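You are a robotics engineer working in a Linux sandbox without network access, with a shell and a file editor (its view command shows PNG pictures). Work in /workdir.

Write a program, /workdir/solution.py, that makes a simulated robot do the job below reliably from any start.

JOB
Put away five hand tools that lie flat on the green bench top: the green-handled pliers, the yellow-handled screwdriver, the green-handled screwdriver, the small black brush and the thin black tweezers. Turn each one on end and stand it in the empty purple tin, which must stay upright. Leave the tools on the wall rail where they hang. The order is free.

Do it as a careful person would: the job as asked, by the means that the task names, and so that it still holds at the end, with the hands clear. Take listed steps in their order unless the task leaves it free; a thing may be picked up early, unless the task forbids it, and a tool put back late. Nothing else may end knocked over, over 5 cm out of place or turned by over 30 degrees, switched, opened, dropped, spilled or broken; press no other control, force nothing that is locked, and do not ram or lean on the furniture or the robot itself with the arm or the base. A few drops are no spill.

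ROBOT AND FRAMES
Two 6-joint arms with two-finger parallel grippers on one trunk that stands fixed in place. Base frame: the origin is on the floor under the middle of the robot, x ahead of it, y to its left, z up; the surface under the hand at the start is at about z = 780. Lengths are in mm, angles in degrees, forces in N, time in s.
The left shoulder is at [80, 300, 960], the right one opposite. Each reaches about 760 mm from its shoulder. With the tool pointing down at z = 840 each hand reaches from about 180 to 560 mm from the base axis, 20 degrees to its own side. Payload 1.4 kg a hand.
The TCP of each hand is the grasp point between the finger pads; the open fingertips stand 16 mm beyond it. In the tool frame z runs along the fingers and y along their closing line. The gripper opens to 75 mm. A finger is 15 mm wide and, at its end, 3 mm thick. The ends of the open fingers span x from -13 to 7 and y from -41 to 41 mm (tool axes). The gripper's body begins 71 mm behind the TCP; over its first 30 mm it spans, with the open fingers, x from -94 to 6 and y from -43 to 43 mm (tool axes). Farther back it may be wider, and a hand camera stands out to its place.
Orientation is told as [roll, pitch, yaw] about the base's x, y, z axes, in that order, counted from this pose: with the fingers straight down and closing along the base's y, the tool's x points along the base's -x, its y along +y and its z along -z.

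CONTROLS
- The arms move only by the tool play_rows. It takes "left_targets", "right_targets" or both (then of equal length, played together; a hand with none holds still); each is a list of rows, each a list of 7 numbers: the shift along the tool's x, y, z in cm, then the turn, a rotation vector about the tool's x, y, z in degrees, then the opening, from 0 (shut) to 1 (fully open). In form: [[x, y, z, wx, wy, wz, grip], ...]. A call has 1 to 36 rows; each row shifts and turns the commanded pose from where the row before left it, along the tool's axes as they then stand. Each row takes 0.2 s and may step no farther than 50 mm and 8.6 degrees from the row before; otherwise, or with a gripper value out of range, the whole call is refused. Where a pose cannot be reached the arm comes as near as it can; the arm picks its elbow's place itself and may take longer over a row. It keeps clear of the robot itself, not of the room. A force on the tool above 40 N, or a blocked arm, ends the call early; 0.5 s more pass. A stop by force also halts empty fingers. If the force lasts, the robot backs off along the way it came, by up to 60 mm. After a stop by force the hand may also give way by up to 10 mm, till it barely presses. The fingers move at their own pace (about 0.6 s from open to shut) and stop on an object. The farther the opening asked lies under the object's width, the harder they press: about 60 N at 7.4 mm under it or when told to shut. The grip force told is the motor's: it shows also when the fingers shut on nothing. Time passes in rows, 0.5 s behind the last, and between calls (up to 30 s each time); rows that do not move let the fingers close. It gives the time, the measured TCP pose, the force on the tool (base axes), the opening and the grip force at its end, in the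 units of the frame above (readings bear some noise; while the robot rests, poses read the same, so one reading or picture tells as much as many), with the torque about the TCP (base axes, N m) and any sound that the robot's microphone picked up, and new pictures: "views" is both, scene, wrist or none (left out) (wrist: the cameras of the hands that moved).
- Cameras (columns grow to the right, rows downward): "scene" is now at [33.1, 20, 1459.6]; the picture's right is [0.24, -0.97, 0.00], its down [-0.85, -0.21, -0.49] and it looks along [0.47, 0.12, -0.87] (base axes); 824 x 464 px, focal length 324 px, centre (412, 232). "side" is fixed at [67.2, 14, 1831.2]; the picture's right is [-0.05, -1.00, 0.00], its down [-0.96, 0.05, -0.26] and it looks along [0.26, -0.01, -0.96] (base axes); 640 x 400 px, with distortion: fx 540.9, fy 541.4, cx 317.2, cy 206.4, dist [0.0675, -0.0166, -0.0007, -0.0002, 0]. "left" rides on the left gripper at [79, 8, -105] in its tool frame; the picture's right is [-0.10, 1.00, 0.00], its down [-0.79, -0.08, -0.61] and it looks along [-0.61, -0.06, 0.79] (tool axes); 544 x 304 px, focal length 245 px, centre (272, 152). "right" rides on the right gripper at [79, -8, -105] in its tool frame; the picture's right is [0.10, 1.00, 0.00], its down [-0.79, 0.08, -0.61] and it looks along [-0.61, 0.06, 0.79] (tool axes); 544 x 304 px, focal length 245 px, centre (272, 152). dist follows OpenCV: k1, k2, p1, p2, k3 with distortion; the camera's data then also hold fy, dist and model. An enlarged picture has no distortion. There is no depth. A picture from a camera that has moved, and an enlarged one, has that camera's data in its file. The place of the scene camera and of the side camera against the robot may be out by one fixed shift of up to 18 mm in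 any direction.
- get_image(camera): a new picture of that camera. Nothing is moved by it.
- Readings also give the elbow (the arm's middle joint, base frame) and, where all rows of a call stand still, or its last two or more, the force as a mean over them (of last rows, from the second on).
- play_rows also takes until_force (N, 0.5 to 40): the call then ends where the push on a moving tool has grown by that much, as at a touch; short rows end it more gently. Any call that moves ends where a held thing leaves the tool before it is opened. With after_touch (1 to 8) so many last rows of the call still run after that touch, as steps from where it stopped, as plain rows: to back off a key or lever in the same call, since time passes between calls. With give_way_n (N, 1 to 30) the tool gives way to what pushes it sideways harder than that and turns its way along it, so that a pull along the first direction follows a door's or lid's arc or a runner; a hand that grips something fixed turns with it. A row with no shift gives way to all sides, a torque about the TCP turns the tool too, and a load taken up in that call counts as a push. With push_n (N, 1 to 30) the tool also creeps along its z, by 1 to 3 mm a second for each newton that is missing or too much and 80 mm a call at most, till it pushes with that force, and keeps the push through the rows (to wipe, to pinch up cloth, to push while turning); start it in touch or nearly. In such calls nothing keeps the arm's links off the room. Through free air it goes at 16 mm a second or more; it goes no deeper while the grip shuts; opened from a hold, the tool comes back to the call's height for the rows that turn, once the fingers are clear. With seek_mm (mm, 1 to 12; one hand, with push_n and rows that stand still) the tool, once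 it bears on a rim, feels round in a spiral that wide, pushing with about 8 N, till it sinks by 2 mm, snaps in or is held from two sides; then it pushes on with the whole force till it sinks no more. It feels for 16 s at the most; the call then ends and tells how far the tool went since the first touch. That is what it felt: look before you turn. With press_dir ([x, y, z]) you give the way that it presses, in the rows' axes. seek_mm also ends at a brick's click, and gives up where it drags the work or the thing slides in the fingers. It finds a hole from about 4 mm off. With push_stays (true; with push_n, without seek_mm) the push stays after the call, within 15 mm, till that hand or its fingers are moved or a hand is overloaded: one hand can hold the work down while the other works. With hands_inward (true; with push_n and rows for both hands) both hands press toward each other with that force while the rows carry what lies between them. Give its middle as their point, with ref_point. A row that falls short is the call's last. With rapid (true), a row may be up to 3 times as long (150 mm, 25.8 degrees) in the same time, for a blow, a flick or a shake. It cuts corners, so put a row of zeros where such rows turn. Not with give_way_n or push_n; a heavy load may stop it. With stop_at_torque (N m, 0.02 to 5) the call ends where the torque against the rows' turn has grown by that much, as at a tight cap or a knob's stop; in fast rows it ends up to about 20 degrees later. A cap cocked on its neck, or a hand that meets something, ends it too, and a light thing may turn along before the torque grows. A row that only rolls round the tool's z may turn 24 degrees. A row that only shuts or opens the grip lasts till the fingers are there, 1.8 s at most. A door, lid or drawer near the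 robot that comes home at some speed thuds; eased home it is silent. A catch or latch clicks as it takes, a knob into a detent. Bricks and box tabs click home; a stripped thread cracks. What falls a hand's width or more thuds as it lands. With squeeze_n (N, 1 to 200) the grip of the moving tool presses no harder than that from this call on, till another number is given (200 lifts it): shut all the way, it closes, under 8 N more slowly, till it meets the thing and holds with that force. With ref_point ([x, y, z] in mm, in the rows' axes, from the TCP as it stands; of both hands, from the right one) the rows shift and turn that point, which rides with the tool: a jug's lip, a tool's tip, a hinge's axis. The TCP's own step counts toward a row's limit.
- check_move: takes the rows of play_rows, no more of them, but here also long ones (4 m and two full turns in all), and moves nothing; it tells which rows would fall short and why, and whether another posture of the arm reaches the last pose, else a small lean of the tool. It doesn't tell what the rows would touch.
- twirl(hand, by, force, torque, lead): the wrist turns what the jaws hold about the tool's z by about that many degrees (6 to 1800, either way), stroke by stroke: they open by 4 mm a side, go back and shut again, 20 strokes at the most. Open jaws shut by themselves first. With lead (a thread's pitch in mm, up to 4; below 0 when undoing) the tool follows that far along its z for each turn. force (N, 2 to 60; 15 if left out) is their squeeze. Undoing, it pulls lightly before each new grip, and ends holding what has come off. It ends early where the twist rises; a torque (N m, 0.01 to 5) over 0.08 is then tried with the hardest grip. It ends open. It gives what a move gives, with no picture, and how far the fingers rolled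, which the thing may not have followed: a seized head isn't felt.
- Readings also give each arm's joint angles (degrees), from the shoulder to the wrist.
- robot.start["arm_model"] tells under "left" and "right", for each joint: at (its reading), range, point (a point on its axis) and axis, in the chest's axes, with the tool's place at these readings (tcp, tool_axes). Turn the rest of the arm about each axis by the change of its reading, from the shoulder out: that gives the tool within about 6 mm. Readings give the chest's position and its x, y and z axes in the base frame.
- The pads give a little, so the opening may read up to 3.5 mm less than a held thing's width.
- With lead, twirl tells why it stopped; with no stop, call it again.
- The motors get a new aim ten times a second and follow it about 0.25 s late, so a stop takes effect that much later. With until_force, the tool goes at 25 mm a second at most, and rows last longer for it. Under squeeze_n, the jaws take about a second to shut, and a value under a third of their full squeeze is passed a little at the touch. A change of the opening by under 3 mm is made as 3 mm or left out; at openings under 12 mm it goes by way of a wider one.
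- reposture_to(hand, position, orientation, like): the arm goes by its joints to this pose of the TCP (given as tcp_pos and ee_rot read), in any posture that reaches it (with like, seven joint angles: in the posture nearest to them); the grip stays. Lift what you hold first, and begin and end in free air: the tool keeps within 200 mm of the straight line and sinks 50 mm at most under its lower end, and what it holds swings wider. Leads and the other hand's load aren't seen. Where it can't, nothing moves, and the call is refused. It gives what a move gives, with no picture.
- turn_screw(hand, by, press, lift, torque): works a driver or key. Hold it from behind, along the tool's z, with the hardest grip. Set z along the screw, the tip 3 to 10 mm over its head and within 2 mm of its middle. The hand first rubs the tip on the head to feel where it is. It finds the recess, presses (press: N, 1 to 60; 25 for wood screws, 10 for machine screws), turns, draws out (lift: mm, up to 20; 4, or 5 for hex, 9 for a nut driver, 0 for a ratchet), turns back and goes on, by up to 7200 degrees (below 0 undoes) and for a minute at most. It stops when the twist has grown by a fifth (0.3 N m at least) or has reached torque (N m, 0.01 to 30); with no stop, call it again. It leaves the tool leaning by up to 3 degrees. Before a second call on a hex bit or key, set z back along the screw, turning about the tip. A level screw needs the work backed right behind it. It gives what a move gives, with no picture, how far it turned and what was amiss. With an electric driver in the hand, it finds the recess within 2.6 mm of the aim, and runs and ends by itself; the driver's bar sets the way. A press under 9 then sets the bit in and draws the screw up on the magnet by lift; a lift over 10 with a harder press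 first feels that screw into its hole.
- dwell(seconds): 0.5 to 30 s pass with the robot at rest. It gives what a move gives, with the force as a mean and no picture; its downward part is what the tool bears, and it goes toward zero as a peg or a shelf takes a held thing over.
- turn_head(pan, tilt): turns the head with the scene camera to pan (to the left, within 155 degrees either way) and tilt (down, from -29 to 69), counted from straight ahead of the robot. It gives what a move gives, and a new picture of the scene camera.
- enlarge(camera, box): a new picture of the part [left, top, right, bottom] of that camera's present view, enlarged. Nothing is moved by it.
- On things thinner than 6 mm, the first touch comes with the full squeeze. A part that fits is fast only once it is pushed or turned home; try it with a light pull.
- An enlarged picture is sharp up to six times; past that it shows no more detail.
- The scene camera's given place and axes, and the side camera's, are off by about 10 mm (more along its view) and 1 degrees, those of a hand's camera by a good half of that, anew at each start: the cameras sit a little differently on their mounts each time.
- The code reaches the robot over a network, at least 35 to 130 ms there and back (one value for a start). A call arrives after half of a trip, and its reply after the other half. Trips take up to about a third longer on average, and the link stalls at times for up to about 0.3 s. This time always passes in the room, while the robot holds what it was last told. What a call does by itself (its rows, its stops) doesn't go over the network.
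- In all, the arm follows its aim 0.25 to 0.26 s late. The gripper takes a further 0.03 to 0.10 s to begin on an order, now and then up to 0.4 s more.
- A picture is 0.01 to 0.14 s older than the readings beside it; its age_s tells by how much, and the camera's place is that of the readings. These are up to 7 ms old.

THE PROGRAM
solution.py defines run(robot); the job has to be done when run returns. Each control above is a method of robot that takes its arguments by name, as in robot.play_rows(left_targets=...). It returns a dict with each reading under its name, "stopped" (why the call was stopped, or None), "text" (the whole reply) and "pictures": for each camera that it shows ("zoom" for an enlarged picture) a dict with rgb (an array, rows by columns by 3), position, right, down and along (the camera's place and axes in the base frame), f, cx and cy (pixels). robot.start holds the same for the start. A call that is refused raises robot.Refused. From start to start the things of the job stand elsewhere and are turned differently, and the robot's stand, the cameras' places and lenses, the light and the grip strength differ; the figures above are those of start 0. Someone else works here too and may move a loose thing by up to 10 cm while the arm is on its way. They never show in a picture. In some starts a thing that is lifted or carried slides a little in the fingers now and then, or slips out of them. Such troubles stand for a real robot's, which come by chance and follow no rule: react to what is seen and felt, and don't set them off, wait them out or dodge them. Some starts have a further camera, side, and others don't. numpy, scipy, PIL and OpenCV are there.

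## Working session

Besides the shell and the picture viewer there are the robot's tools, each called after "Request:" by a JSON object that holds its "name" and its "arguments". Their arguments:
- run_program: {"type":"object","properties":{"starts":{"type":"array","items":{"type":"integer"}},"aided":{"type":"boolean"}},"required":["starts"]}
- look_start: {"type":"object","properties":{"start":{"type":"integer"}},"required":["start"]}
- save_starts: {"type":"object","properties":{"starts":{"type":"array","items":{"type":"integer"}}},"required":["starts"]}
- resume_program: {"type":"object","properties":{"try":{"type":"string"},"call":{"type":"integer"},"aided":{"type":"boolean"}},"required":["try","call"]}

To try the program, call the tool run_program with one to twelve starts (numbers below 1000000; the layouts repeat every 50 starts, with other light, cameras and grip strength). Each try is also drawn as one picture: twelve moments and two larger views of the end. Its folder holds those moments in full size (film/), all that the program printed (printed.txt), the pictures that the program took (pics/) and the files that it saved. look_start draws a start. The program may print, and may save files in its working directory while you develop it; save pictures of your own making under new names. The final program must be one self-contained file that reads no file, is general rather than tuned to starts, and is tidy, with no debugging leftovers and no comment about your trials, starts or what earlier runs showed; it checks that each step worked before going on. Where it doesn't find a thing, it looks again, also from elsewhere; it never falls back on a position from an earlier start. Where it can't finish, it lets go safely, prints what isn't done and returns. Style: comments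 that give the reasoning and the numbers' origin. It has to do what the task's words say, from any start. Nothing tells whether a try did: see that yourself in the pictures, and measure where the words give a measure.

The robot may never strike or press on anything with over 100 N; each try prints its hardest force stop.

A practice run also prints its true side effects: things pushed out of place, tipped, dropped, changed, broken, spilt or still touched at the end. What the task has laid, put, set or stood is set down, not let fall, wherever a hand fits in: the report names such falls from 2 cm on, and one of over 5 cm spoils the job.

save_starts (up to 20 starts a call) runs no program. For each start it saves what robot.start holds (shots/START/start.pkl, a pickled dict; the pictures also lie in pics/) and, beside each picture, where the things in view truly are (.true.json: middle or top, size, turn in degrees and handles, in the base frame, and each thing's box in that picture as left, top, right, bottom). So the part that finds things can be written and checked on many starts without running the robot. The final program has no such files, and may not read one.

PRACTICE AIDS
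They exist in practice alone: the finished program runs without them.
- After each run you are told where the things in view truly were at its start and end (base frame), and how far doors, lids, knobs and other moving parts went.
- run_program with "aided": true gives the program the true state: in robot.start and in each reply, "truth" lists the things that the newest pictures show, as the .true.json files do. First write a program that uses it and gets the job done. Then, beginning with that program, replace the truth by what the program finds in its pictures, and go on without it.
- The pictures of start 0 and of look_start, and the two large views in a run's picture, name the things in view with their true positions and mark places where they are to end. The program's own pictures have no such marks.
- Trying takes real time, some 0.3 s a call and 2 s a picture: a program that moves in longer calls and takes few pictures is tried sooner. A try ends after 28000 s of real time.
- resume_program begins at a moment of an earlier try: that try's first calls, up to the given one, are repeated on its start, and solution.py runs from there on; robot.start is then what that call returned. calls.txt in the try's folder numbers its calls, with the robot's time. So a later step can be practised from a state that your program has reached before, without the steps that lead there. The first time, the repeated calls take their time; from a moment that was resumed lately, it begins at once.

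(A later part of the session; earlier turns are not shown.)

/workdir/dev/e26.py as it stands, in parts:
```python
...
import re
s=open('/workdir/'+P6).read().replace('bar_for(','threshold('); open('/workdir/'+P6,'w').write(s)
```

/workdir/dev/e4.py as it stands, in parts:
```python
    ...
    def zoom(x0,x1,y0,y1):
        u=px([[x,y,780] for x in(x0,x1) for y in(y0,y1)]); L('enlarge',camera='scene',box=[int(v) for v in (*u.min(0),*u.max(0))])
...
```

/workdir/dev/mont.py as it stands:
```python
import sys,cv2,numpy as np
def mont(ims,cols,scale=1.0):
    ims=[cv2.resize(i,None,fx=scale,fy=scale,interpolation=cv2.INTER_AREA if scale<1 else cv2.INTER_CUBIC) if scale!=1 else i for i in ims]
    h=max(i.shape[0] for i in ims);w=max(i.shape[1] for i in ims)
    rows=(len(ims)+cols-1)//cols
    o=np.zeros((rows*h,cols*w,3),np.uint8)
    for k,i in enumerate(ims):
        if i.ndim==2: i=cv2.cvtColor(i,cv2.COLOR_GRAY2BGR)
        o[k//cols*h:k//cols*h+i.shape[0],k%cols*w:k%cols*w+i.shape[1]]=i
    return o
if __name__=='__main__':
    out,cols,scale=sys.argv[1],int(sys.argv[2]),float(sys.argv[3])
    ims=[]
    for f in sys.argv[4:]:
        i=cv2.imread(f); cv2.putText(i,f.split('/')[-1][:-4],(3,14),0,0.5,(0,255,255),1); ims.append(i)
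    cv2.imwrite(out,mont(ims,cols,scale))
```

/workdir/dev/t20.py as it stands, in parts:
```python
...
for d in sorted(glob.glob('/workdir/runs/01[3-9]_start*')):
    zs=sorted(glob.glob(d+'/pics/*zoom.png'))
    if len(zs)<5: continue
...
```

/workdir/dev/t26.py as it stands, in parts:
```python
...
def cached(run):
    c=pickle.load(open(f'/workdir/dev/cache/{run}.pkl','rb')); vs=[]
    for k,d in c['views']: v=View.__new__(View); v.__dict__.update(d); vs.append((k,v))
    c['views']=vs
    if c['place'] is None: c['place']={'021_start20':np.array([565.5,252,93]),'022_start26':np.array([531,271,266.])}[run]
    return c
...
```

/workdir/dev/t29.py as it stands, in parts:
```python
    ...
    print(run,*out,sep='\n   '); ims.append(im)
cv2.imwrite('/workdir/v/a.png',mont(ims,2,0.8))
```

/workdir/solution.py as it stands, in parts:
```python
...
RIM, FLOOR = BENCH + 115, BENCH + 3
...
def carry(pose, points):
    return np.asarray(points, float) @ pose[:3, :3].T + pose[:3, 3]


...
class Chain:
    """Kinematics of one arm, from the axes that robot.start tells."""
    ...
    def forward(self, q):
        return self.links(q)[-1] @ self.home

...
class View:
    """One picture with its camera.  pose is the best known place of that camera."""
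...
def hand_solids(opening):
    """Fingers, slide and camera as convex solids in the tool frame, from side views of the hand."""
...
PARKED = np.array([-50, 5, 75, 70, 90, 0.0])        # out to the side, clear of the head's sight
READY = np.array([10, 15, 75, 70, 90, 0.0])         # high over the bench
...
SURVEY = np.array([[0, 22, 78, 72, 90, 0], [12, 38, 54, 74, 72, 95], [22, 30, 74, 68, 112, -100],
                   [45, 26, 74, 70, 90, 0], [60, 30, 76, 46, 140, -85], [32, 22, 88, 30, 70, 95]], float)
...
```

Request:
{"name": "run_program", "arguments": {"starts": [44,45,46,47,48,49]}}

```text
start 44: the program ran to its end; ended at 460 s after 279 calls; force stops 0; side effects: none; picture: runs/029_start44/film.png
truly, at the start (base frame, mm): flat pliers middle [442.0, -187.0, 785.0], turned -180.0 degrees; tool tin middle [560.0, 98.0, 837.0], turned 5.0 degrees; anti-static brush middle [306.0, -49.0, 786.0], turned -169.0 degrees; cross-head screwdriver middle [400.0, -24.0, 789.0], turned -180.0 degrees; cross-head screwdriver middle [380.0, -204.0, 789.0], turned -180.0 degrees; tweezers middle [580.0, 311.0, 784.0], turned -98.0 degrees; supply board middle [380.0, 350.0, 789.0], turned -100.0 degrees; flat pliers moving half middle [413.0, -198.0, 785.0], turned to 0.0 degrees (shut 0.0, open 25.0); foam swab middle [464.0, 248.0, 784.0], turned -80.0 degrees; hot air hose middle [522.0, -310.0, 795.0]; suspect fuse middle [321.0, 185.0, 785.0], turned -70.0 degrees; splicer battery middle [530.0, 400.0, 826.0], turned -90.0 degrees; spare driver direction slider middle [445.0, -471.0, 808.0], slid to 0.0 (shut 0.0, open 14.0); label tape middle [580.0, -270.0, 789.0], turned 180.0 degrees; tweezers sprung leg middle [586.0, 311.0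, 784.0], turned to -0.0 degrees (shut 0.0, open 4.0); spare driver chuck middle [311.0, -495.0, 808.0], turned to -0.0 degrees (shut 0.0, open 360.0)
truly, at the end (base frame, mm): flat pliers middle [576.0, 104.0, 853.0], turned 141.0 degrees; tool tin middle [560.0, 97.0, 837.0], turned 6.0 degrees; anti-static brush middle [569.0, 95.0, 853.0], turned 152.0 degrees; cross-head screwdriver middle [555.0, 90.0, 860.0], turned 128.0 degrees; cross-head screwdriver middle [549.0, 106.0, 856.0], turned 136.0 degrees; tweezers middle [574.0, 87.0, 843.0], turned 136.0 degrees; spare driver chuck middle [311.0, -495.0, 808.0], turned to -0.0 degrees (shut 0.0, open 360.0); spare driver trigger middle [385.0, -546.0, 808.0], slid to -0.0 (shut 0.0, open 6.0); spare cordless driver middle [398.0, -556.0, 808.0], turned 177.0 degrees; rubber foot middle [300.0, -685.0, 789.0], turned -80.0 degrees; red test probe middle [300.0, 654.0, 785.0], turned -90.0 degrees; rubber foot middle [305.0, -711.0, 789.0], turned -80.0 degrees; black test probe middle [330.0, 654.0, 785.0], turned -90.0 degrees; microscope power key middle [600.0, 641.0, 1009.0], slid to -0.0 (shut 0.0, open 3.0); spare driver direction slider middle [445.0, -471.0, 808.0], slid to 0.0 (shut 0.0, open 14.0); rubber foot middle [309.0, -736.0, 789.0], turned -80.0 degrees
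truly, parts that move: flat pliers moving half turns from 0 (shut) to 25 (open) degrees: 0 at the start, 0 to 0.4 on the way, 0.4 at the end; spare driver direction slider slides from 0 (shut) to 14 (open) mm: 0 at the start, 0 to 0 on the way, 0 at the end; tweezers sprung leg turns from 0 (shut) to 4 (open) degrees: -0 at the start, -0 to 4.2 on the way, -0 at the end; spare driver chuck turns from 0 (shut) to 360 (open) degrees: -0 at the start, -0 to -0 on the way, -0 at the end; spare driver trigger slides from 0 (shut) to 6 (open) mm: -0 at the start, -0 to -0 on the way, -0 at the end; hot air station power switch turns from -7 (shut) to 7 (open) degrees: -7 at the start, -7 to -7 on the way, -7 at the end; cooling fan rotor turns from 0 (shut) to 360 (open) degrees: -0 at the start, -0 to -0 on the way, -0 at the end; microscope power key slides from 0 (shut) to 3 (open) mm: -0 at the start, -0 to -0 on the way, -0 at the end

start 45: the program ran to its end; ended at 419 s after 248 calls; force stops 0; side effects: none; picture: runs/029_start45/film.png
truly, at the start (base frame, mm): flat pliers middle [392.0, -237.0, 785.0], turned -180.0 degrees; tool tin middle [470.0, 50.0, 837.0], turned -180.0 degrees; anti-static brush middle [340.0, 69.0, 786.0], turned -164.0 degrees; cross-head screwdriver middle [350.0, -74.0, 789.0], turned -180.0 degrees; cross-head screwdriver middle [330.0, -254.0, 789.0], turned -180.0 degrees; tweezers middle [577.0, 289.0, 784.0], turned 176.0 degrees; splicer battery middle [480.0, 350.0, 826.0], turned -90.0 degrees; supply board middle [330.0, 300.0, 789.0], turned -100.0 degrees; flat pliers moving half middle [363.0, -248.0, 785.0], turned to 0.0 degrees (shut 0.0, open 25.0); hot air hose middle [472.0,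 -360.0, 795.0]; foam swab middle [414.0, 198.0, 784.0], turned -80.0 degrees; label tape middle [530.0, -320.0, 789.0], turned 180.0 degrees; cooling fan module middle [380.0, 475.0, 794.0], turned -150.0 degrees; cooling fan rotor middle [390.0, 480.0, 796.0], turned to -0.0 degrees (shut 0.0, open 360.0); hot air wand middle [585.0, -202.0, 834.0], turned 20.0 degrees; tweezers sprung leg middle [577.0, 283.0, 784.0], turned to -0.0 degrees (shut 0.0, open 4.0)
truly, at the end (base frame, mm): flat pliers middle [487.0, 59.0, 853.0], turned 152.0 degrees; tool tin middle [470.0, 50.0, 837.0], turned 179.0 degrees; anti-static brush middle [476.0, 46.0, 850.0], turned -50.0 degrees; cross-head screwdriver middle [468.0, 53.0, 862.0], turned 165.0 degrees; cross-head screwdriver middle [451.0, 59.0, 859.0], turned 154.0 degrees; tweezers middle [482.0, 41.0, 843.0], turned -152.0 degrees; microscope power key middle [550.0, 591.0, 1009.0], slid to -0.0 (shut 0.0, open 3.0); spare driver chuck middle [261.0, -545.0, 808.0], turned to -0.0 degrees (shut 0.0, open 360.0); spare driver trigger middle [335.0, -596.0, 808.0], slid to -0.0 (shut 0.0, open 6.0); spare cordless driver middle [348.0, -606.0, 808.0], turned 177.0 degrees; spare driver direction slider middle [395.0, -521.0, 808.0], slid to 0.0 (shut 0.0, open 14.0); black test probe middle [280.0, 604.0, 785.0], turned -90.0 degrees; red test probe middle [250.0, 604.0, 785.0], turned -90.0 degrees; cooling fan rotor middle [390.0, 480.0, 796.0], turned to -0.0 degrees (shut 0.0, open 360.0); cooling fan module middle [380.0, 475.0, 794.0], turned -150.0 degrees; rubber foot middle [250.0, -735.0, 789.0], turned -80.0 degrees
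truly, parts that move: flat pliers moving half turns from 0 (shut) to 25 (open) degrees: 0 at the start, 0 to 1.1 on the way, 1.1 at the end; cooling fan rotor turns from 0 (shut) to 360 (open) degrees: -0 at the start, -0 to -0 on the way, -0 at the end; tweezers sprung leg turns from 0 (shut) to 4 (open) degrees: -0 at the start, -0 to 4.2 on the way, -0 at the end; spare driver direction slider slides from 0 (shut) to 14 (open) mm: 0 at the start, 0 to 0 on the way, 0 at the end; microscope power key slides from 0 (shut) to 3 (open) mm: -0 at the start, -0 to -0 on the way, -0 at the end; hot air station heat dial turns from 0 (shut) to 120 (open) degrees: 0 at the start, 0 to 0 on the way, 0 at the end; spare driver chuck turns from 0 (shut) to 360 (open) degrees: -0 at the start, -0 to -0 on the way, -0 at the end; hot air station air dial turns from 0 (shut) to 90 (open) degrees: 0 at the start, 0 to 0 on the way, 0 at the end

start 46: the program ran to its end; ended at 423 s after 248 calls; force stops 0; side effects: none; picture: runs/029_start46/film.png
truly, at the start (base frame, mm): flat pliers middle [442.0, -187.0, 785.0], turned -180.0 degrees; tool tin middle [578.0, 88.0, 837.0], turned 80.0 degrees; anti-static brush middle [303.0, -48.0, 786.0], turned 134.0 degrees; cross-head screwdriver middle [400.0, -24.0, 789.0], turned -180.0 degrees; cross-head screwdriver middle [380.0, -204.0, 789.0], turned -180.0 degrees; tweezers middle [521.0, 214.0, 784.0], turned 85.0 degrees; supply board middle [380.0, 350.0, 789.0], turned -100.0 degrees; foam swab middle [464.0, 248.0, 784.0], turned -80.0 degrees; flat pliers moving half middle [413.0, -198.0, 785.0], turned to 0.0 degrees (shut 0.0, open 25.0); hot air hose middle [522.0, -310.0, 795.0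]; suspect fuse middle [321.0, 185.0, 785.0], turned -70.0 degrees; splicer battery middle [530.0, 400.0, 826.0], turned -90.0 degrees; tweezers sprung leg middle [515.0, 214.0, 784.0], turned to -0.0 degrees (shut 0.0, open 4.0); spare driver direction slider middle [445.0, -471.0, 808.0], slid to 0.0 (shut 0.0, open 14.0); label tape middle [580.0, -270.0, 789.0], turned 180.0 degrees; spare driver chuck middle [311.0, -495.0, 808.0], turned to -0.0 degrees (shut 0.0, open 360.0)
truly, at the end (base frame, mm): flat pliers middle [595.0, 95.0, 854.0], turned 144.0 degrees; tool tin middle [578.0, 88.0, 837.0], turned 79.0 degrees; anti-static brush middle [577.0, 96.0, 853.0], turned -113.0 degrees; cross-head screwdriver middle [583.0, 82.0, 859.0], turned -180.0 degrees; cross-head screwdriver middle [561.0, 94.0, 857.0], turned 146.0 degrees; tweezers middle [591.0, 94.0, 838.0], turned 123.0 degrees; spare driver chuck middle [311.0, -495.0, 808.0], turned to -0.0 degrees (shut 0.0, open 360.0); spare driver trigger middle [385.0, -546.0, 808.0], slid to -0.0 (shut 0.0, open 6.0); spare cordless driver middle [398.0, -556.0, 808.0], turned 177.0 degrees; rubber foot middle [300.0, -685.0, 789.0], turned -80.0 degrees; red test probe middle [300.0, 654.0, 785.0], turned -90.0 degrees; black test probe middle [330.0, 654.0, 785.0], turned -90.0 degrees; rubber foot middle [305.0, -711.0, 789.0], turned -80.0 degrees; microscope power key middle [600.0, 641.0, 1009.0], slid to -0.0 (shut 0.0, open 3.0); cooling fan rotor middle [440.0, 530.0, 796.0], turned to -0.0 degrees (shut 0.0, open 360.0); spare driver direction slider middle [445.0, -471.0, 808.0], slid to 0.0 (shut 0.0, open 14.0)
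truly, parts that move: flat pliers moving half turns from 0 (shut) to 25 (open) degrees: 0 at the start, 0 to 2.5 on the way, 2.5 at the end; tweezers sprung leg turns from 0 (shut) to 4 (open) degrees: -0 at the start, -0 to 4.2 on the way, -0 at the end; spare driver direction slider slides from 0 (shut) to 14 (open) mm: 0 at the start, 0 to 0 on the way, 0 at the end; spare driver chuck turns from 0 (shut) to 360 (open) degrees: -0 at the start, -0 to -0 on the way, -0 at the end; spare driver trigger slides from 0 (shut) to 6 (open) mm: -0 at the start, -0 to -0 on the way, -0 at the end; hot air station power switch turns from -7 (shut) to 7 (open) degrees: -7 at the start, -7 to -7 on the way, -7 at the end; microscope power key slides from 0 (shut) to 3 (open) mm: -0 at the start, -0 to -0 on the way, -0 at the end; cooling fan rotor turns from 0 (shut) to 360 (open) degrees: -0 at the start, -0 to -0 on the way, -0 at the end

start 47: the program ran to its end; ended at 420 s after 231 calls; force stops 0; side effects: none; picture: runs/029_start47/film.png
truly, at the start (base frame, mm): flat pliers middle [442.0, -187.0, 785.0], turned -180.0 degrees; tool tin middle [502.0, 0.0, 837.0], turned -176.0 degrees; anti-static brush middle [303.0, 77.0, 786.0], turned -58.0 degrees; cross-head screwdriver middle [400.0, -24.0, 789.0], turned -180.0 degrees; cross-head screwdriver middle [380.0, -204.0, 789.0], turned -180.0 degrees; tweezers middle [514.0, 101.0, 784.0], turned 38.0 degrees; supply board middle [380.0, 350.0, 789.0], turned -100.0 degrees; foam swab middle [464.0, 248.0, 784.0], turned -80.0 degrees; flat pliers moving half middle [413.0, -198.0, 785.0], turned to 0.0 degrees (shut 0.0, open 25.0); hot air hose middle [522.0, -310.0, 795.0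]; suspect fuse middle [321.0, 185.0, 785.0], turned -70.0 degrees; splicer battery middle [530.0, 400.0, 826.0], turned -90.0 degrees; spare driver direction slider middle [445.0, -471.0, 808.0], slid to 0.0 (shut 0.0, open 14.0); label tape middle [580.0, -270.0, 789.0], turned 180.0 degrees; spare driver chuck middle [311.0, -495.0, 808.0], turned to -0.0 degrees (shut 0.0, open 360.0); cooling fan module middle [430.0, 525.0, 794.0], turned -150.0 degrees
truly, at the end (base frame, mm): flat pliers middle [516.0, 1.0, 851.0], turned 138.0 degrees; tool tin middle [502.0, -1.0, 837.0], turned -175.0 degrees; anti-static brush middle [507.0, 1.0, 850.0], turned -41.0 degrees; cross-head screwdriver middle [494.0, -6.0, 861.0], turned 167.0 degrees; cross-head screwdriver middle [487.0, 10.0, 858.0], turned 173.0 degrees; tweezers middle [503.0, -11.0, 842.0], turned -58.0 degrees; spare driver chuck middle [311.0, -495.0, 808.0], turned to -0.0 degrees (shut 0.0, open 360.0); spare driver trigger middle [385.0, -546.0, 808.0], slid to -0.0 (shut 0.0, open 6.0); spare cordless driver middle [398.0, -556.0, 808.0], turned 177.0 degrees; red test probe middle [300.0, 654.0, 785.0], turned -90.0 degrees; rubber foot middle [300.0, -685.0, 789.0], turned -80.0 degrees; black test probe middle [330.0, 654.0, 785.0], turned -90.0 degrees; microscope power key middle [600.0, 641.0, 1009.0], slid to -0.0 (shut 0.0, open 3.0); rubber foot middle [305.0, -711.0, 789.0], turned -80.0 degrees; spare driver direction slider middle [445.0, -471.0, 808.0], slid to 0.0 (shut 0.0, open 14.0); cooling fan rotor middle [440.0, 530.0, 796.0], turned to -0.0 degrees (shut 0.0, open 360.0)
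truly, parts that move: flat pliers moving half turns from 0 (shut) to 25 (open) degrees: 0 at the start, 0 to 0.7 on the way, 0.5 at the end; spare driver direction slider slides from 0 (shut) to 14 (open) mm: 0 at the start, 0 to 0 on the way, 0 at the end; spare driver chuck turns from 0 (shut) to 360 (open) degrees: -0 at the start, -0 to -0 on the way, -0 at the end; spare driver trigger slides from 0 (shut) to 6 (open) mm: -0 at the start, -0 to -0 on the way, -0 at the end; hot air station heat dial turns from 0 (shut) to 120 (open) degrees: 0 at the start, 0 to 0 on the way, 0 at the end; microscope power key slides from 0 (shut) to 3 (open) mm: -0 at the start, -0 to -0 on the way, -0 at the end; cooling fan rotor turns from 0 (shut) to 360 (open) degrees: -0 at the start, -0 to -0 on the way, -0 at the end; tweezers sprung leg turns from 0 (shut) to 4 (open) degrees: -0 at the start, -0 to 4.3 on the way, -0 at the end

start 48: the program ran to its end; ended at 558 s after 334 calls; force stops 0; side effects: none; picture: runs/029_start48/film.png
truly, at the start (base frame, mm): flat pliers middle [442.0, -237.0, 785.0], turned -180.0 degrees; tool tin middle [520.0, 50.0, 837.0], turned -180.0 degrees; anti-static brush middle [304.0, -30.0, 786.0], turned -178.0 degrees; cross-head screwdriver middle [400.0, -74.0, 789.0], turned -180.0 degrees; cross-head screwdriver middle [380.0, -254.0, 789.0], turned -180.0 degrees; tweezers middle [569.0, 242.0, 784.0], turned 119.0 degrees; supply board middle [380.0, 300.0, 789.0], turned -100.0 degrees; flat pliers moving half middle [413.0, -248.0, 785.0], turned to 0.0 degrees (shut 0.0, open 25.0); splicer battery middle [530.0, 350.0, 826.0], turned -90.0 degrees; hot air hose middle [522.0, -360.0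, 795.0]; foam swab middle [464.0, 198.0, 784.0], turned -80.0 degrees; cooling fan module middle [430.0, 475.0, 794.0], turned -150.0 degrees; label tape middle [580.0, -320.0, 789.0], turned 180.0 degrees; cooling fan rotor middle [440.0, 480.0, 796.0], turned to -0.0 degrees (shut 0.0, open 360.0); tweezers sprung leg middle [565.0, 240.0, 784.0], turned to -0.0 degrees (shut 0.0, open 4.0); suspect fuse middle [321.0, 135.0, 785.0], turned -70.0 degrees
truly, at the end (base frame, mm): flat pliers middle [540.0, 59.0, 855.0], turned 145.0 degrees; tool tin middle [520.0, 50.0, 837.0], turned -180.0 degrees; anti-static brush middle [517.0, 60.0, 852.0], turned -113.0 degrees; cross-head screwdriver middle [506.0, 39.0, 858.0], turned 58.0 degrees; cross-head screwdriver middle [524.0, 45.0, 858.0], turned 110.0 degrees; tweezers middle [533.0, 52.0, 840.0], turned -63.0 degrees; spare driver chuck middle [311.0, -545.0, 808.0], turned to -0.0 degrees (shut 0.0, open 360.0); spare driver trigger middle [385.0, -596.0, 808.0], slid to -0.0 (shut 0.0, open 6.0); spare cordless driver middle [398.0, -606.0, 808.0], turned 177.0 degrees; red test probe middle [300.0, 604.0, 785.0], turned -90.0 degrees; black test probe middle [330.0, 604.0, 785.0], turned -90.0 degrees; spare driver direction slider middle [445.0, -521.0, 808.0], slid to 0.0 (shut 0.0, open 14.0); microscope power key middle [600.0, 591.0, 1009.0], slid to -0.0 (shut 0.0, open 3.0); rubber foot middle [300.0, -735.0, 789.0], turned -80.0 degrees; cooling fan rotor middle [440.0, 480.0, 796.0], turned to -0.0 degrees (shut 0.0, open 360.0); cooling fan module middle [430.0, 475.0, 794.0], turned -150.0 degrees
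truly, parts that move: flat pliers moving half turns from 0 (shut) to 25 (open) degrees: 0 at the start, 0 to 0.2 on the way, 0.1 at the end; cooling fan rotor turns from 0 (shut) to 360 (open) degrees: -0 at the start, -0 to -0 on the way, -0 at the end; tweezers sprung leg turns from 0 (shut) to 4 (open) degrees: -0 at the start, -0 to 4.3 on the way, 0.7 at the end; spare driver direction slider slides from 0 (shut) to 14 (open) mm: 0 at the start, 0 to 0 on the way, 0 at the end; hot air station heat dial turns from 0 (shut) to 120 (open) degrees: 0 at the start, 0 to 0 on the way, 0 at the end; microscope power key slides from 0 (shut) to 3 (open) mm: -0 at the start, -0 to -0 on the way, -0 at the end; spare driver chuck turns from 0 (shut) to 360 (open) degrees: -0 at the start, -0 to -0 on the way, -0 at the end; spare driver trigger slides from 0 (shut) to 6 (open) mm: -0 at the start, -0 to -0 on the way, -0 at the end
Looking again: the yellow-handled screwdriver hangs so that it cannot be put in.

start 49: the program ran to its end; ended at 497 s after 298 calls; force stops 0; side effects: none; picture: runs/029_start49/film.png
truly, at the start (base frame, mm): flat pliers middle [392.0, -237.0, 785.0], turned -180.0 degrees; tool tin middle [539.0, 53.0, 837.0], turned 96.0 degrees; anti-static brush middle [273.0, 26.0, 786.0], turned 56.0 degrees; cross-head screwdriver middle [350.0, -74.0, 789.0], turned -180.0 degrees; cross-head screwdriver middle [330.0, -254.0, 789.0], turned -180.0 degrees; tweezers middle [542.0, 289.0, 784.0], turned 10.0 degrees; splicer battery middle [480.0, 350.0, 826.0], turned -90.0 degrees; supply board middle [330.0, 300.0, 789.0], turned -100.0 degrees; flat pliers moving half middle [363.0, -248.0, 785.0], turned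 to 0.0 degrees (shut 0.0, open 25.0); hot air hose middle [472.0, -360.0, 795.0]; foam swab middle [414.0, 198.0, 784.0], turned -80.0 degrees; label tape middle [530.0, -320.0, 789.0], turned 180.0 degrees; tweezers sprung leg middle [540.0, 295.0, 784.0], turned to -0.0 degrees (shut 0.0, open 4.0); cooling fan module middle [380.0, 475.0, 794.0], turned -150.0 degrees; cooling fan rotor middle [390.0, 480.0, 796.0], turned to -0.0 degrees (shut 0.0, open 360.0); hot air wand middle [585.0, -202.0, 834.0], turned 20.0 degrees
truly, at the end (base frame, mm): flat pliers middle [480.0, 88.0, 854.0], turned 149.0 degrees; tool tin middle [462.0, 80.0, 837.0], turned 103.0 degrees; anti-static brush middle [475.0, 77.0, 854.0], turned -36.0 degrees; cross-head screwdriver middle [461.0, 81.0, 858.0], turned 179.0 degrees; cross-head screwdriver middle [446.0, 88.0, 858.0], turned 93.0 degrees; tweezers middle [477.0, 66.0, 843.0], turned -41.0 degrees; microscope power key middle [550.0, 591.0, 1009.0], slid to -0.0 (shut 0.0, open 3.0); spare driver chuck middle [261.0, -545.0, 808.0], turned to -0.0 degrees (shut 0.0, open 360.0); spare driver trigger middle [335.0, -596.0, 808.0], slid to -0.0 (shut 0.0, open 6.0); spare cordless driver middle [348.0, -606.0, 808.0], turned 177.0 degrees; spare driver direction slider middle [395.0, -521.0, 808.0], slid to 0.0 (shut 0.0, open 14.0); black test probe middle [280.0, 604.0, 785.0], turned -90.0 degrees; red test probe middle [250.0, 604.0, 785.0], turned -90.0 degrees; cooling fan rotor middle [390.0, 480.0, 796.0], turned to -0.0 degrees (shut 0.0, open 360.0); cooling fan module middle [380.0, 475.0, 794.0], turned -150.0 degrees; rubber foot middle [250.0, -735.0, 789.0], turned -80.0 degrees
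truly, parts that move: flat pliers moving half turns from 0 (shut) to 25 (open) degrees: 0 at the start, 0 to 1.2 on the way, 1.1 at the end; tweezers sprung leg turns from 0 (shut) to 4 (open) degrees: -0 at the start, -0 to 4.3 on the way, -0 at the end; cooling fan rotor turns from 0 (shut) to 360 (open) degrees: -0 at the start, -0 to -0 on the way, -0 at the end; spare driver direction slider slides from 0 (shut) to 14 (open) mm: 0 at the start, 0 to 0 on the way, 0 at the end; hot air station heat dial turns from 0 (shut) to 120 (open) degrees: 0 at the start, 0 to 0 on the way, 0 at the end; hot air station air dial turns from 0 (shut) to 90 (open) degrees: 0 at the start, 0 to 0 on the way, 0 at the end; microscope power key slides from 0 (shut) to 3 (open) mm: -0 at the start, -0 to -0 on the way, -0 at the end; spare driver chuck turns from 0 (shut) to 360 (open) degrees: -0 at the start, -0 to -0 on the way, -0 at the end
Looking again: the fingers closed to 0 mm on the tweezers.
```

```bash
cd /workdir; cat > dev/ends.py <<'EOF'
import sys,glob,json,cv2,numpy as np
sys.path.insert(0,'/workdir'); sys.path.insert(0,'/workdir/dev')
import solution as S
from mont import mont
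def load(f):
    d=json.load(open(f[:-4]+'.json')); d['rgb']=cv2.imread(f)[...,::-1].copy(); return d
def view(f):
    d=load(f)
    return S.View(d)
if __name__=='__main__':
    ims=[]
    for d in sorted(glob.glob('/workdir/runs/02[789]_start*')):
        f=sorted(glob.glob(d+'/pics/*zoom.png'))[-1]
        im=cv2.imread(f); cv2.putText(im,d.split('_')[-1],(5,30),0,1,(0,255,255),2); ims.append(im)
    print(ims[0].shape)
    cv2.imwrite('/workdir/v/a.png',mont(ims[:9],3,620/ims[0].shape[1])); cv2.imwrite('/workdir/v/b.png',mont(ims[9:],3,620/ims[0].shape[1]))
EOF
python3 dev/ends.py; ls runs/029_start49/pics | grep png | tr '\n' ' '; cat runs/029_start49/pics/$(ls runs/029_start49/pics | grep zoom.json | tail -1)
```

```text
(464, 824, 3)
000_left.png 000_right.png 000_scene.png 000_side.png 006_scene.png 007_zoom.png 008_zoom.png 009_zoom.png 010_zoom.png 011_zoom.png 014_left.png 017_left.png 020_left.png 022_left.png 025_left.png 028_left.png 033_right.png 036_right.png 039_right.png 041_right.png 044_right.png 047_right.png 050_zoom.png 056_right.png 061_right.png 076_zoom.png 077_right.png 078_zoom.png 081_zoom.png 101_zoom.png 108_left.png 114_left.png 135_zoom.png 141_left.png 146_left.png 161_zoom.png 168_left.png 173_left.png 186_zoom.png 187_zoom.png 190_zoom.png 204_zoom.png 209_left.png 214_left.png 225_zoom.png 226_zoom.png 228_zoom.png 244_zoom.png 249_right.png 253_right.png 266_zoom.png 267_right.png 268_zoom.png 270_zoom.png 287_zoom.png 291_right.png 296_right.png 308_zoom.png 309_right.png 310_zoom.png 313_zoom.png 339_zoom.png {"position": [40.3, 0.2, 1463.8], "right": [0.0025, -1.0, 0.0], "down": [-0.8484, -0.0021, -0.5294], "along": [0.5294, 0.0013, -0.8484], "f": 652.9, "cx": 413.1, "cy": 217.2, "age_s": 0.056}
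```

View /workdir/v/a.png

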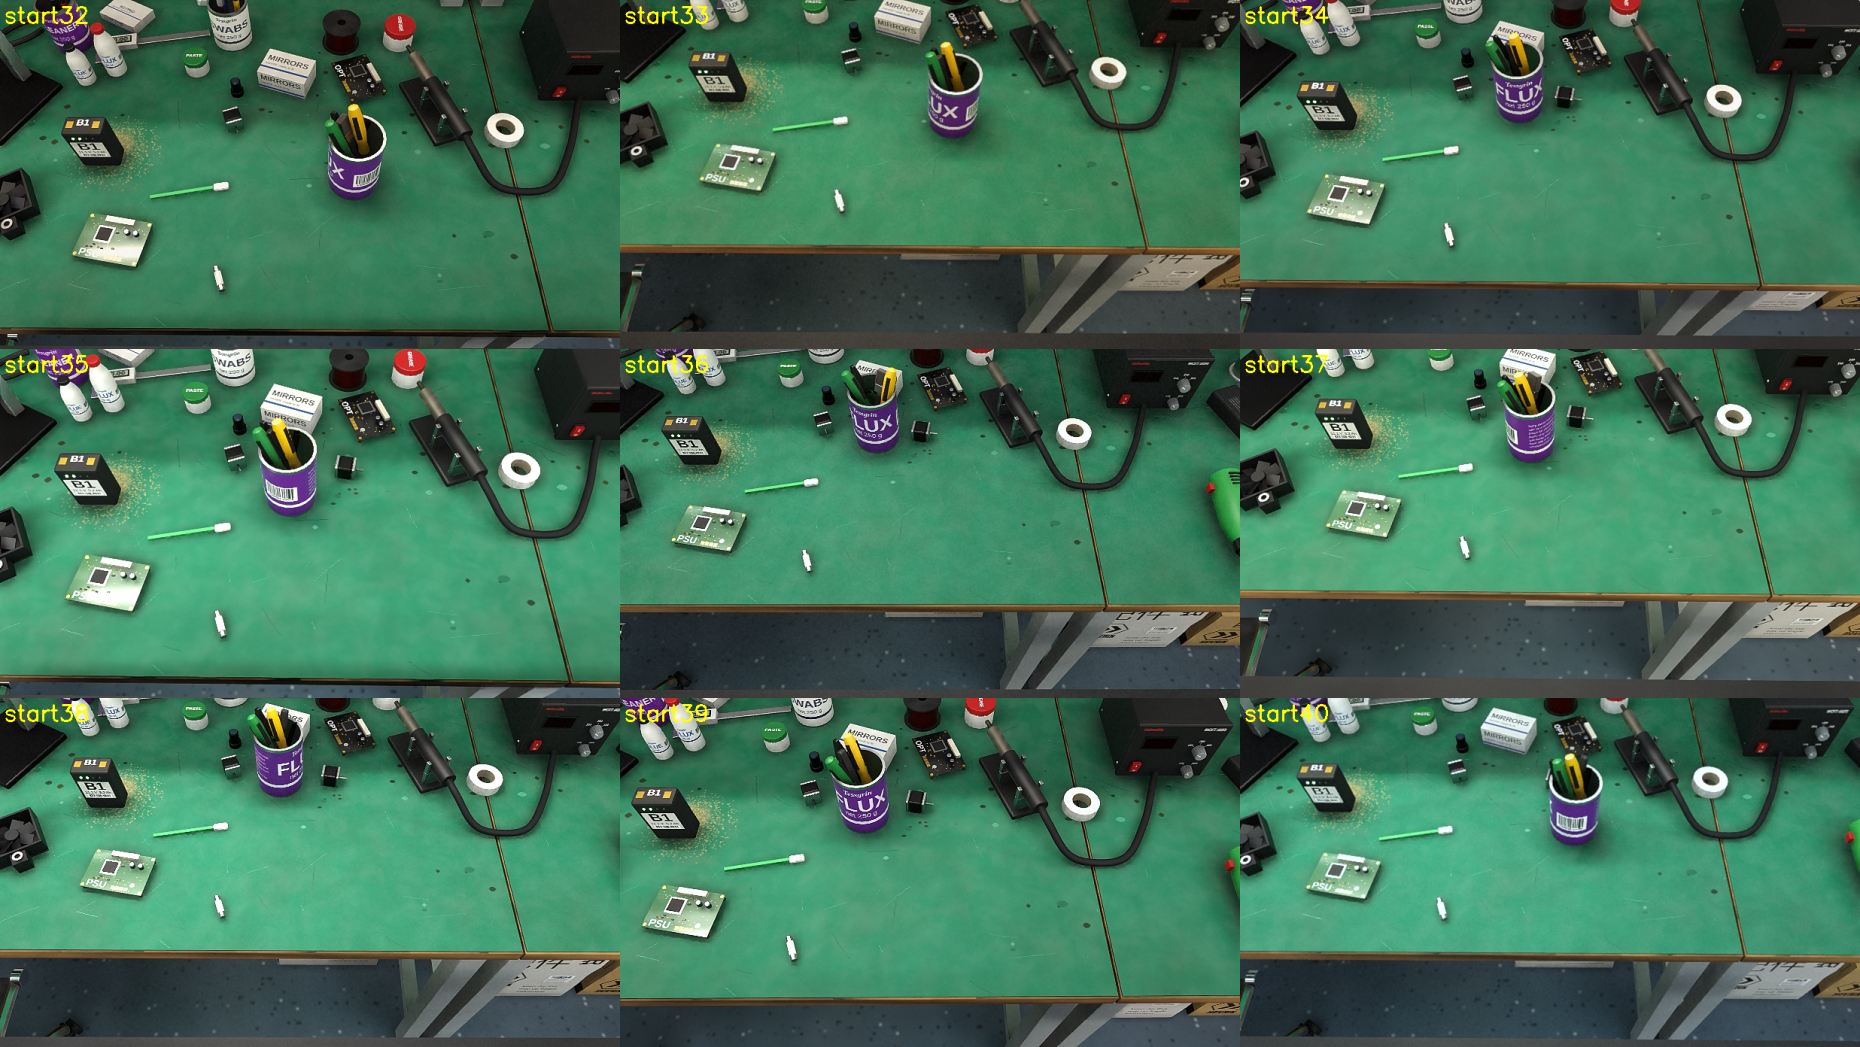

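View /workdir/v/b.png

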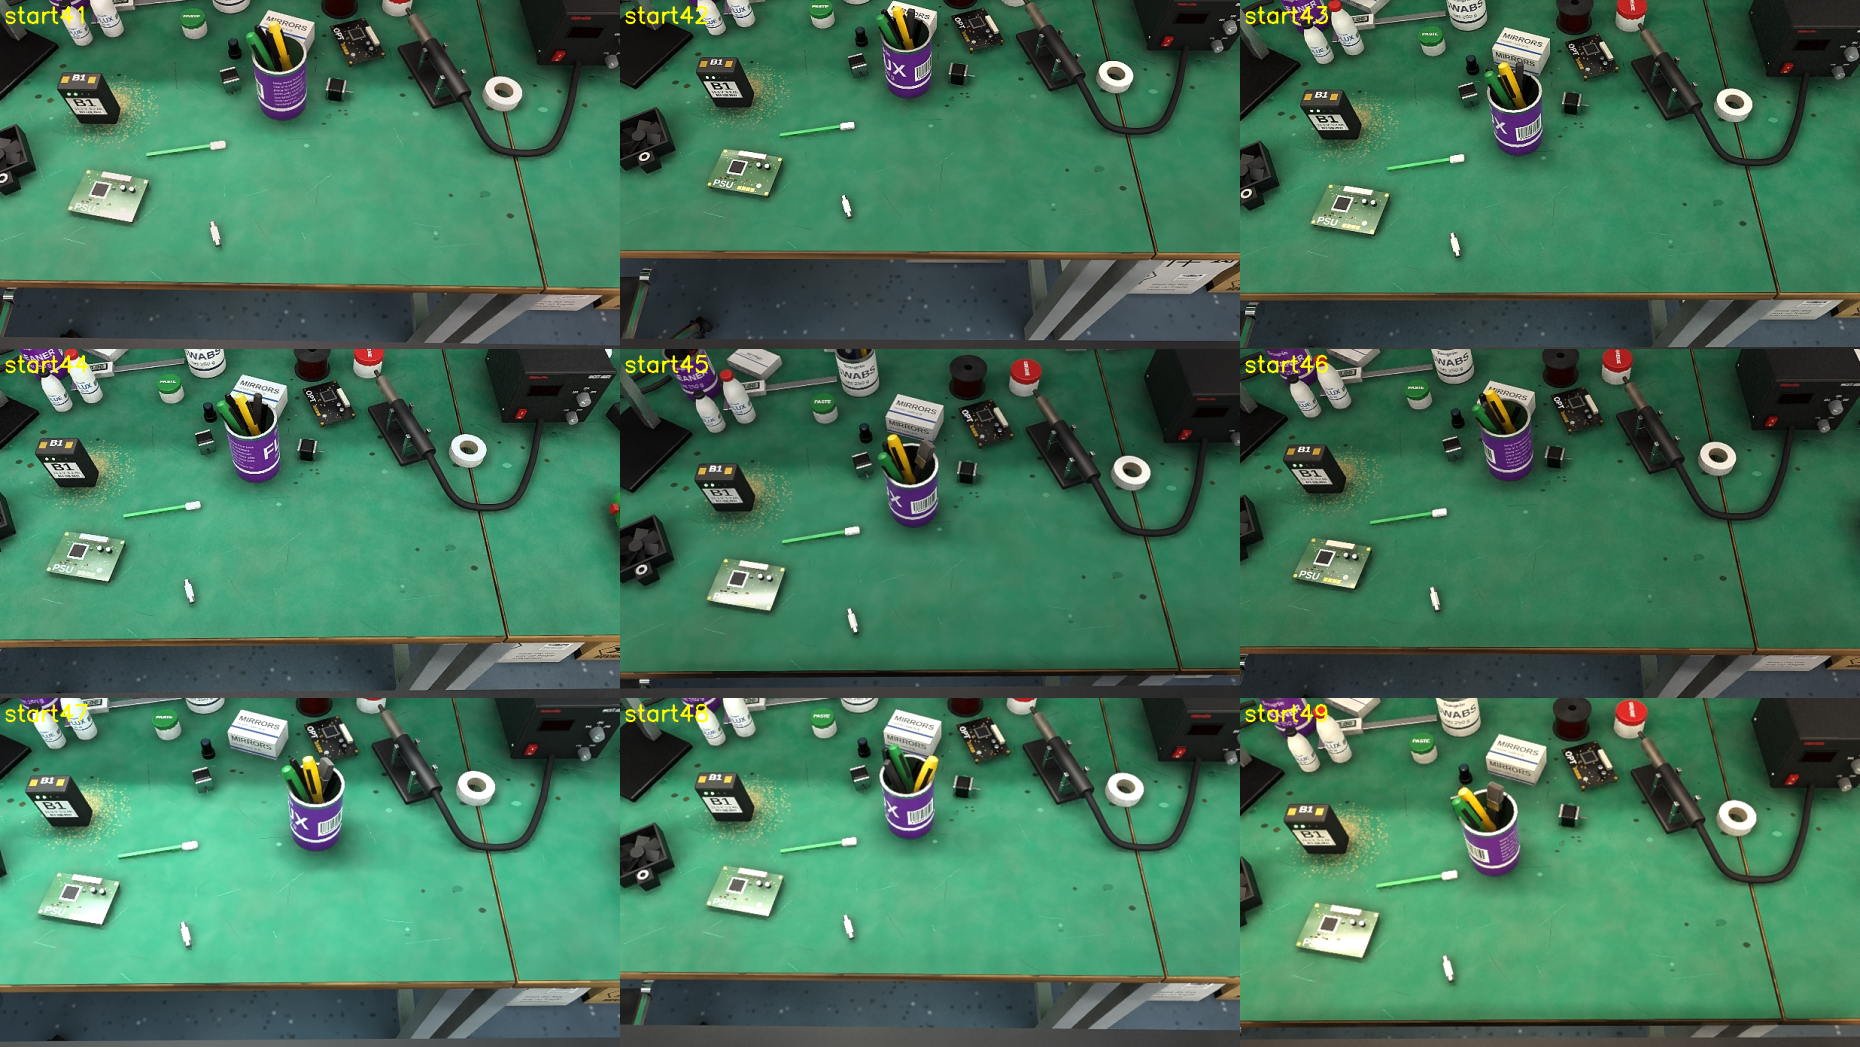

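```bash
cd /workdir; P=runs/029_start49/pics; python3 dev/mont.py v/a.png 4 0.5 $P/011_zoom.png $P/050_zoom.png $P/076_zoom.png $P/078_zoom.png $P/081_zoom.png $P/101_zoom.png $P/135_zoom.png $P/161_zoom.png; ls runs/029_start48/pics | grep png | tail -22 | tr '\n' ' '; echo; ls runs/027_start37/pics | grep png | tail -42 | tr '\n' ' '; echo; ls runs/027_start32/pics | grep png | tail -46 | tr '\n' ' '; grep -il "thud\|left the tool" runs/02[6789]_*/* 2>/dev/null; head -5 runs/029_start49/calls.txt
```

```text
245_right.png 256_zoom.png 257_right.png 258_zoom.png 260_zoom.png 276_zoom.png 280_right.png 285_right.png 298_zoom.png 299_right.png 300_zoom.png 310_zoom.png 315_left.png 319_left.png 338_zoom.png 342_left.png 346_left.png 357_zoom.png 358_left.png 359_zoom.png 361_zoom.png 377_zoom.png 
076_zoom.png 077_right.png 078_zoom.png 080_zoom.png 097_zoom.png 102_left.png 106_left.png 121_zoom.png 126_left.png 130_left.png 150_zoom.png 154_left.png 159_left.png 173_zoom.png 174_zoom.png 177_zoom.png 193_zoom.png 198_left.png 202_left.png 215_zoom.png 216_zoom.png 228_zoom.png 232_left.png 237_left.png 250_zoom.png 251_zoom.png 253_zoom.png 268_zoom.png 272_right.png 276_right.png 289_zoom.png 290_right.png 291_zoom.png 293_zoom.png 310_zoom.png 315_right.png 319_right.png 331_zoom.png 332_right.png 333_zoom.png 336_zoom.png 353_zoom.png 
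041_right.png 044_right.png 047_right.png 050_zoom.png 056_right.png 061_right.png 083_zoom.png 088_right.png 092_right.png 104_zoom.png 105_right.png 106_zoom.png 108_zoom.png 127_zoom.png 131_left.png 136_left.png 157_zoom.png 162_left.png 166_left.png 179_zoom.png 180_zoom.png 183_zoom.png 200_zoom.png 205_left.png 209_left.png 213_zoom.png 218_right.png 222_right.png 233_zoom.png 234_zoom.png 236_zoom.png 251_zoom.png 256_right.png 260_right.png 271_zoom.png 272_right.png 273_zoom.png 275_zoom.png 289_zoom.png 293_right.png 297_right.png 310_zoom.png 311_right.png 312_zoom.png 314_zoom.png 331_zoom.png 1 1.0 s reposture_to
2 3.6 s play_rows
3 4.6 s reposture_to
4 7.3 s play_rows
5 8.5 s turn_head
```

View /workdir/v/a.png

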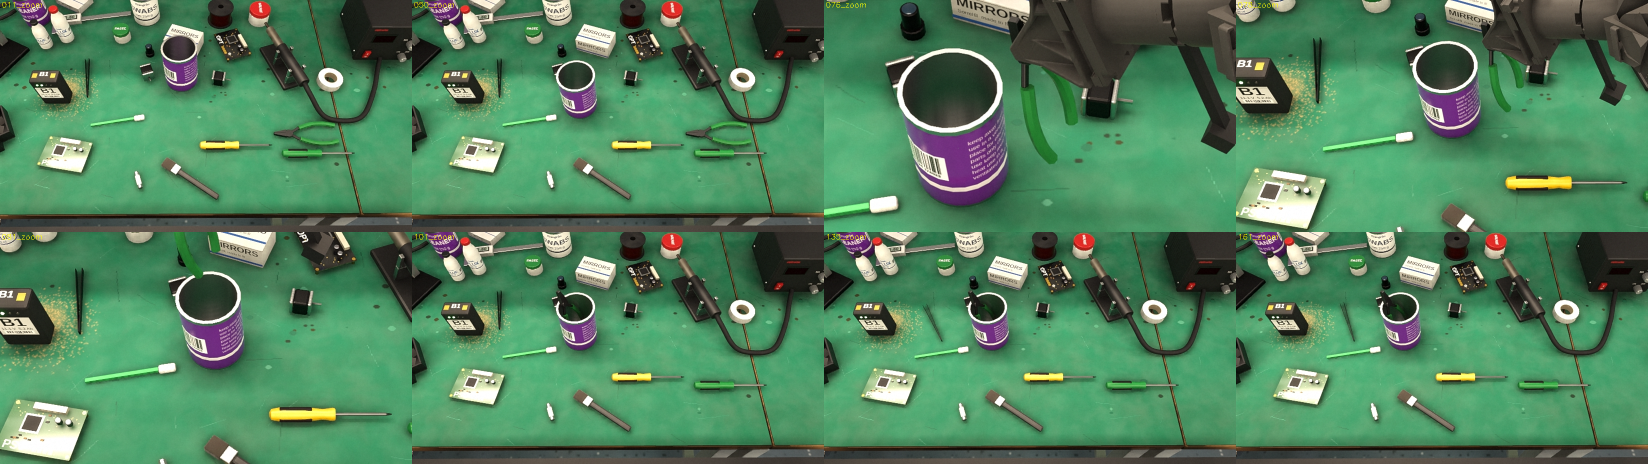

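```bash
cd /workdir; python3 - <<'EOF'
import sys,pickle,numpy as np
sys.path.insert(0,'.')
from solution import *
st=pickle.load(open('shots/0/start.pkl','rb'))
for side in ('left','right'):
    ch=Chain(st,side); path=[READY,*SURVEY,READY,PARKED]; low=1e9
    for a,b in zip(path,path[1:]):
        for q in np.linspace(a,b,40):
            low=min(low,min(s[:,2].min() for s in [carry(ch.forward(q),c) for c in hand_solids(75)]))
    print(side,'lowest point of the hand in the survey',round(low),'rim',RIM)
EOF
A=runs/029_start48/pics; B=runs/027_start37/pics; C=runs/027_start32/pics
python3 dev/mont.py v/a.png 4 0.55 $A/298_zoom.png $A/299_right.png $A/310_zoom.png $A/357_zoom.png $B/215_zoom.png $B/228_zoom.png $B/121_zoom.png $B/150_zoom.png $C/200_zoom.png $C/205_left.png $C/209_left.png $C/213_zoom.png
```

```text
left lowest point of the hand in the survey 933 rim 895.0
right lowest point of the hand in the survey 933 rim 895.0
```

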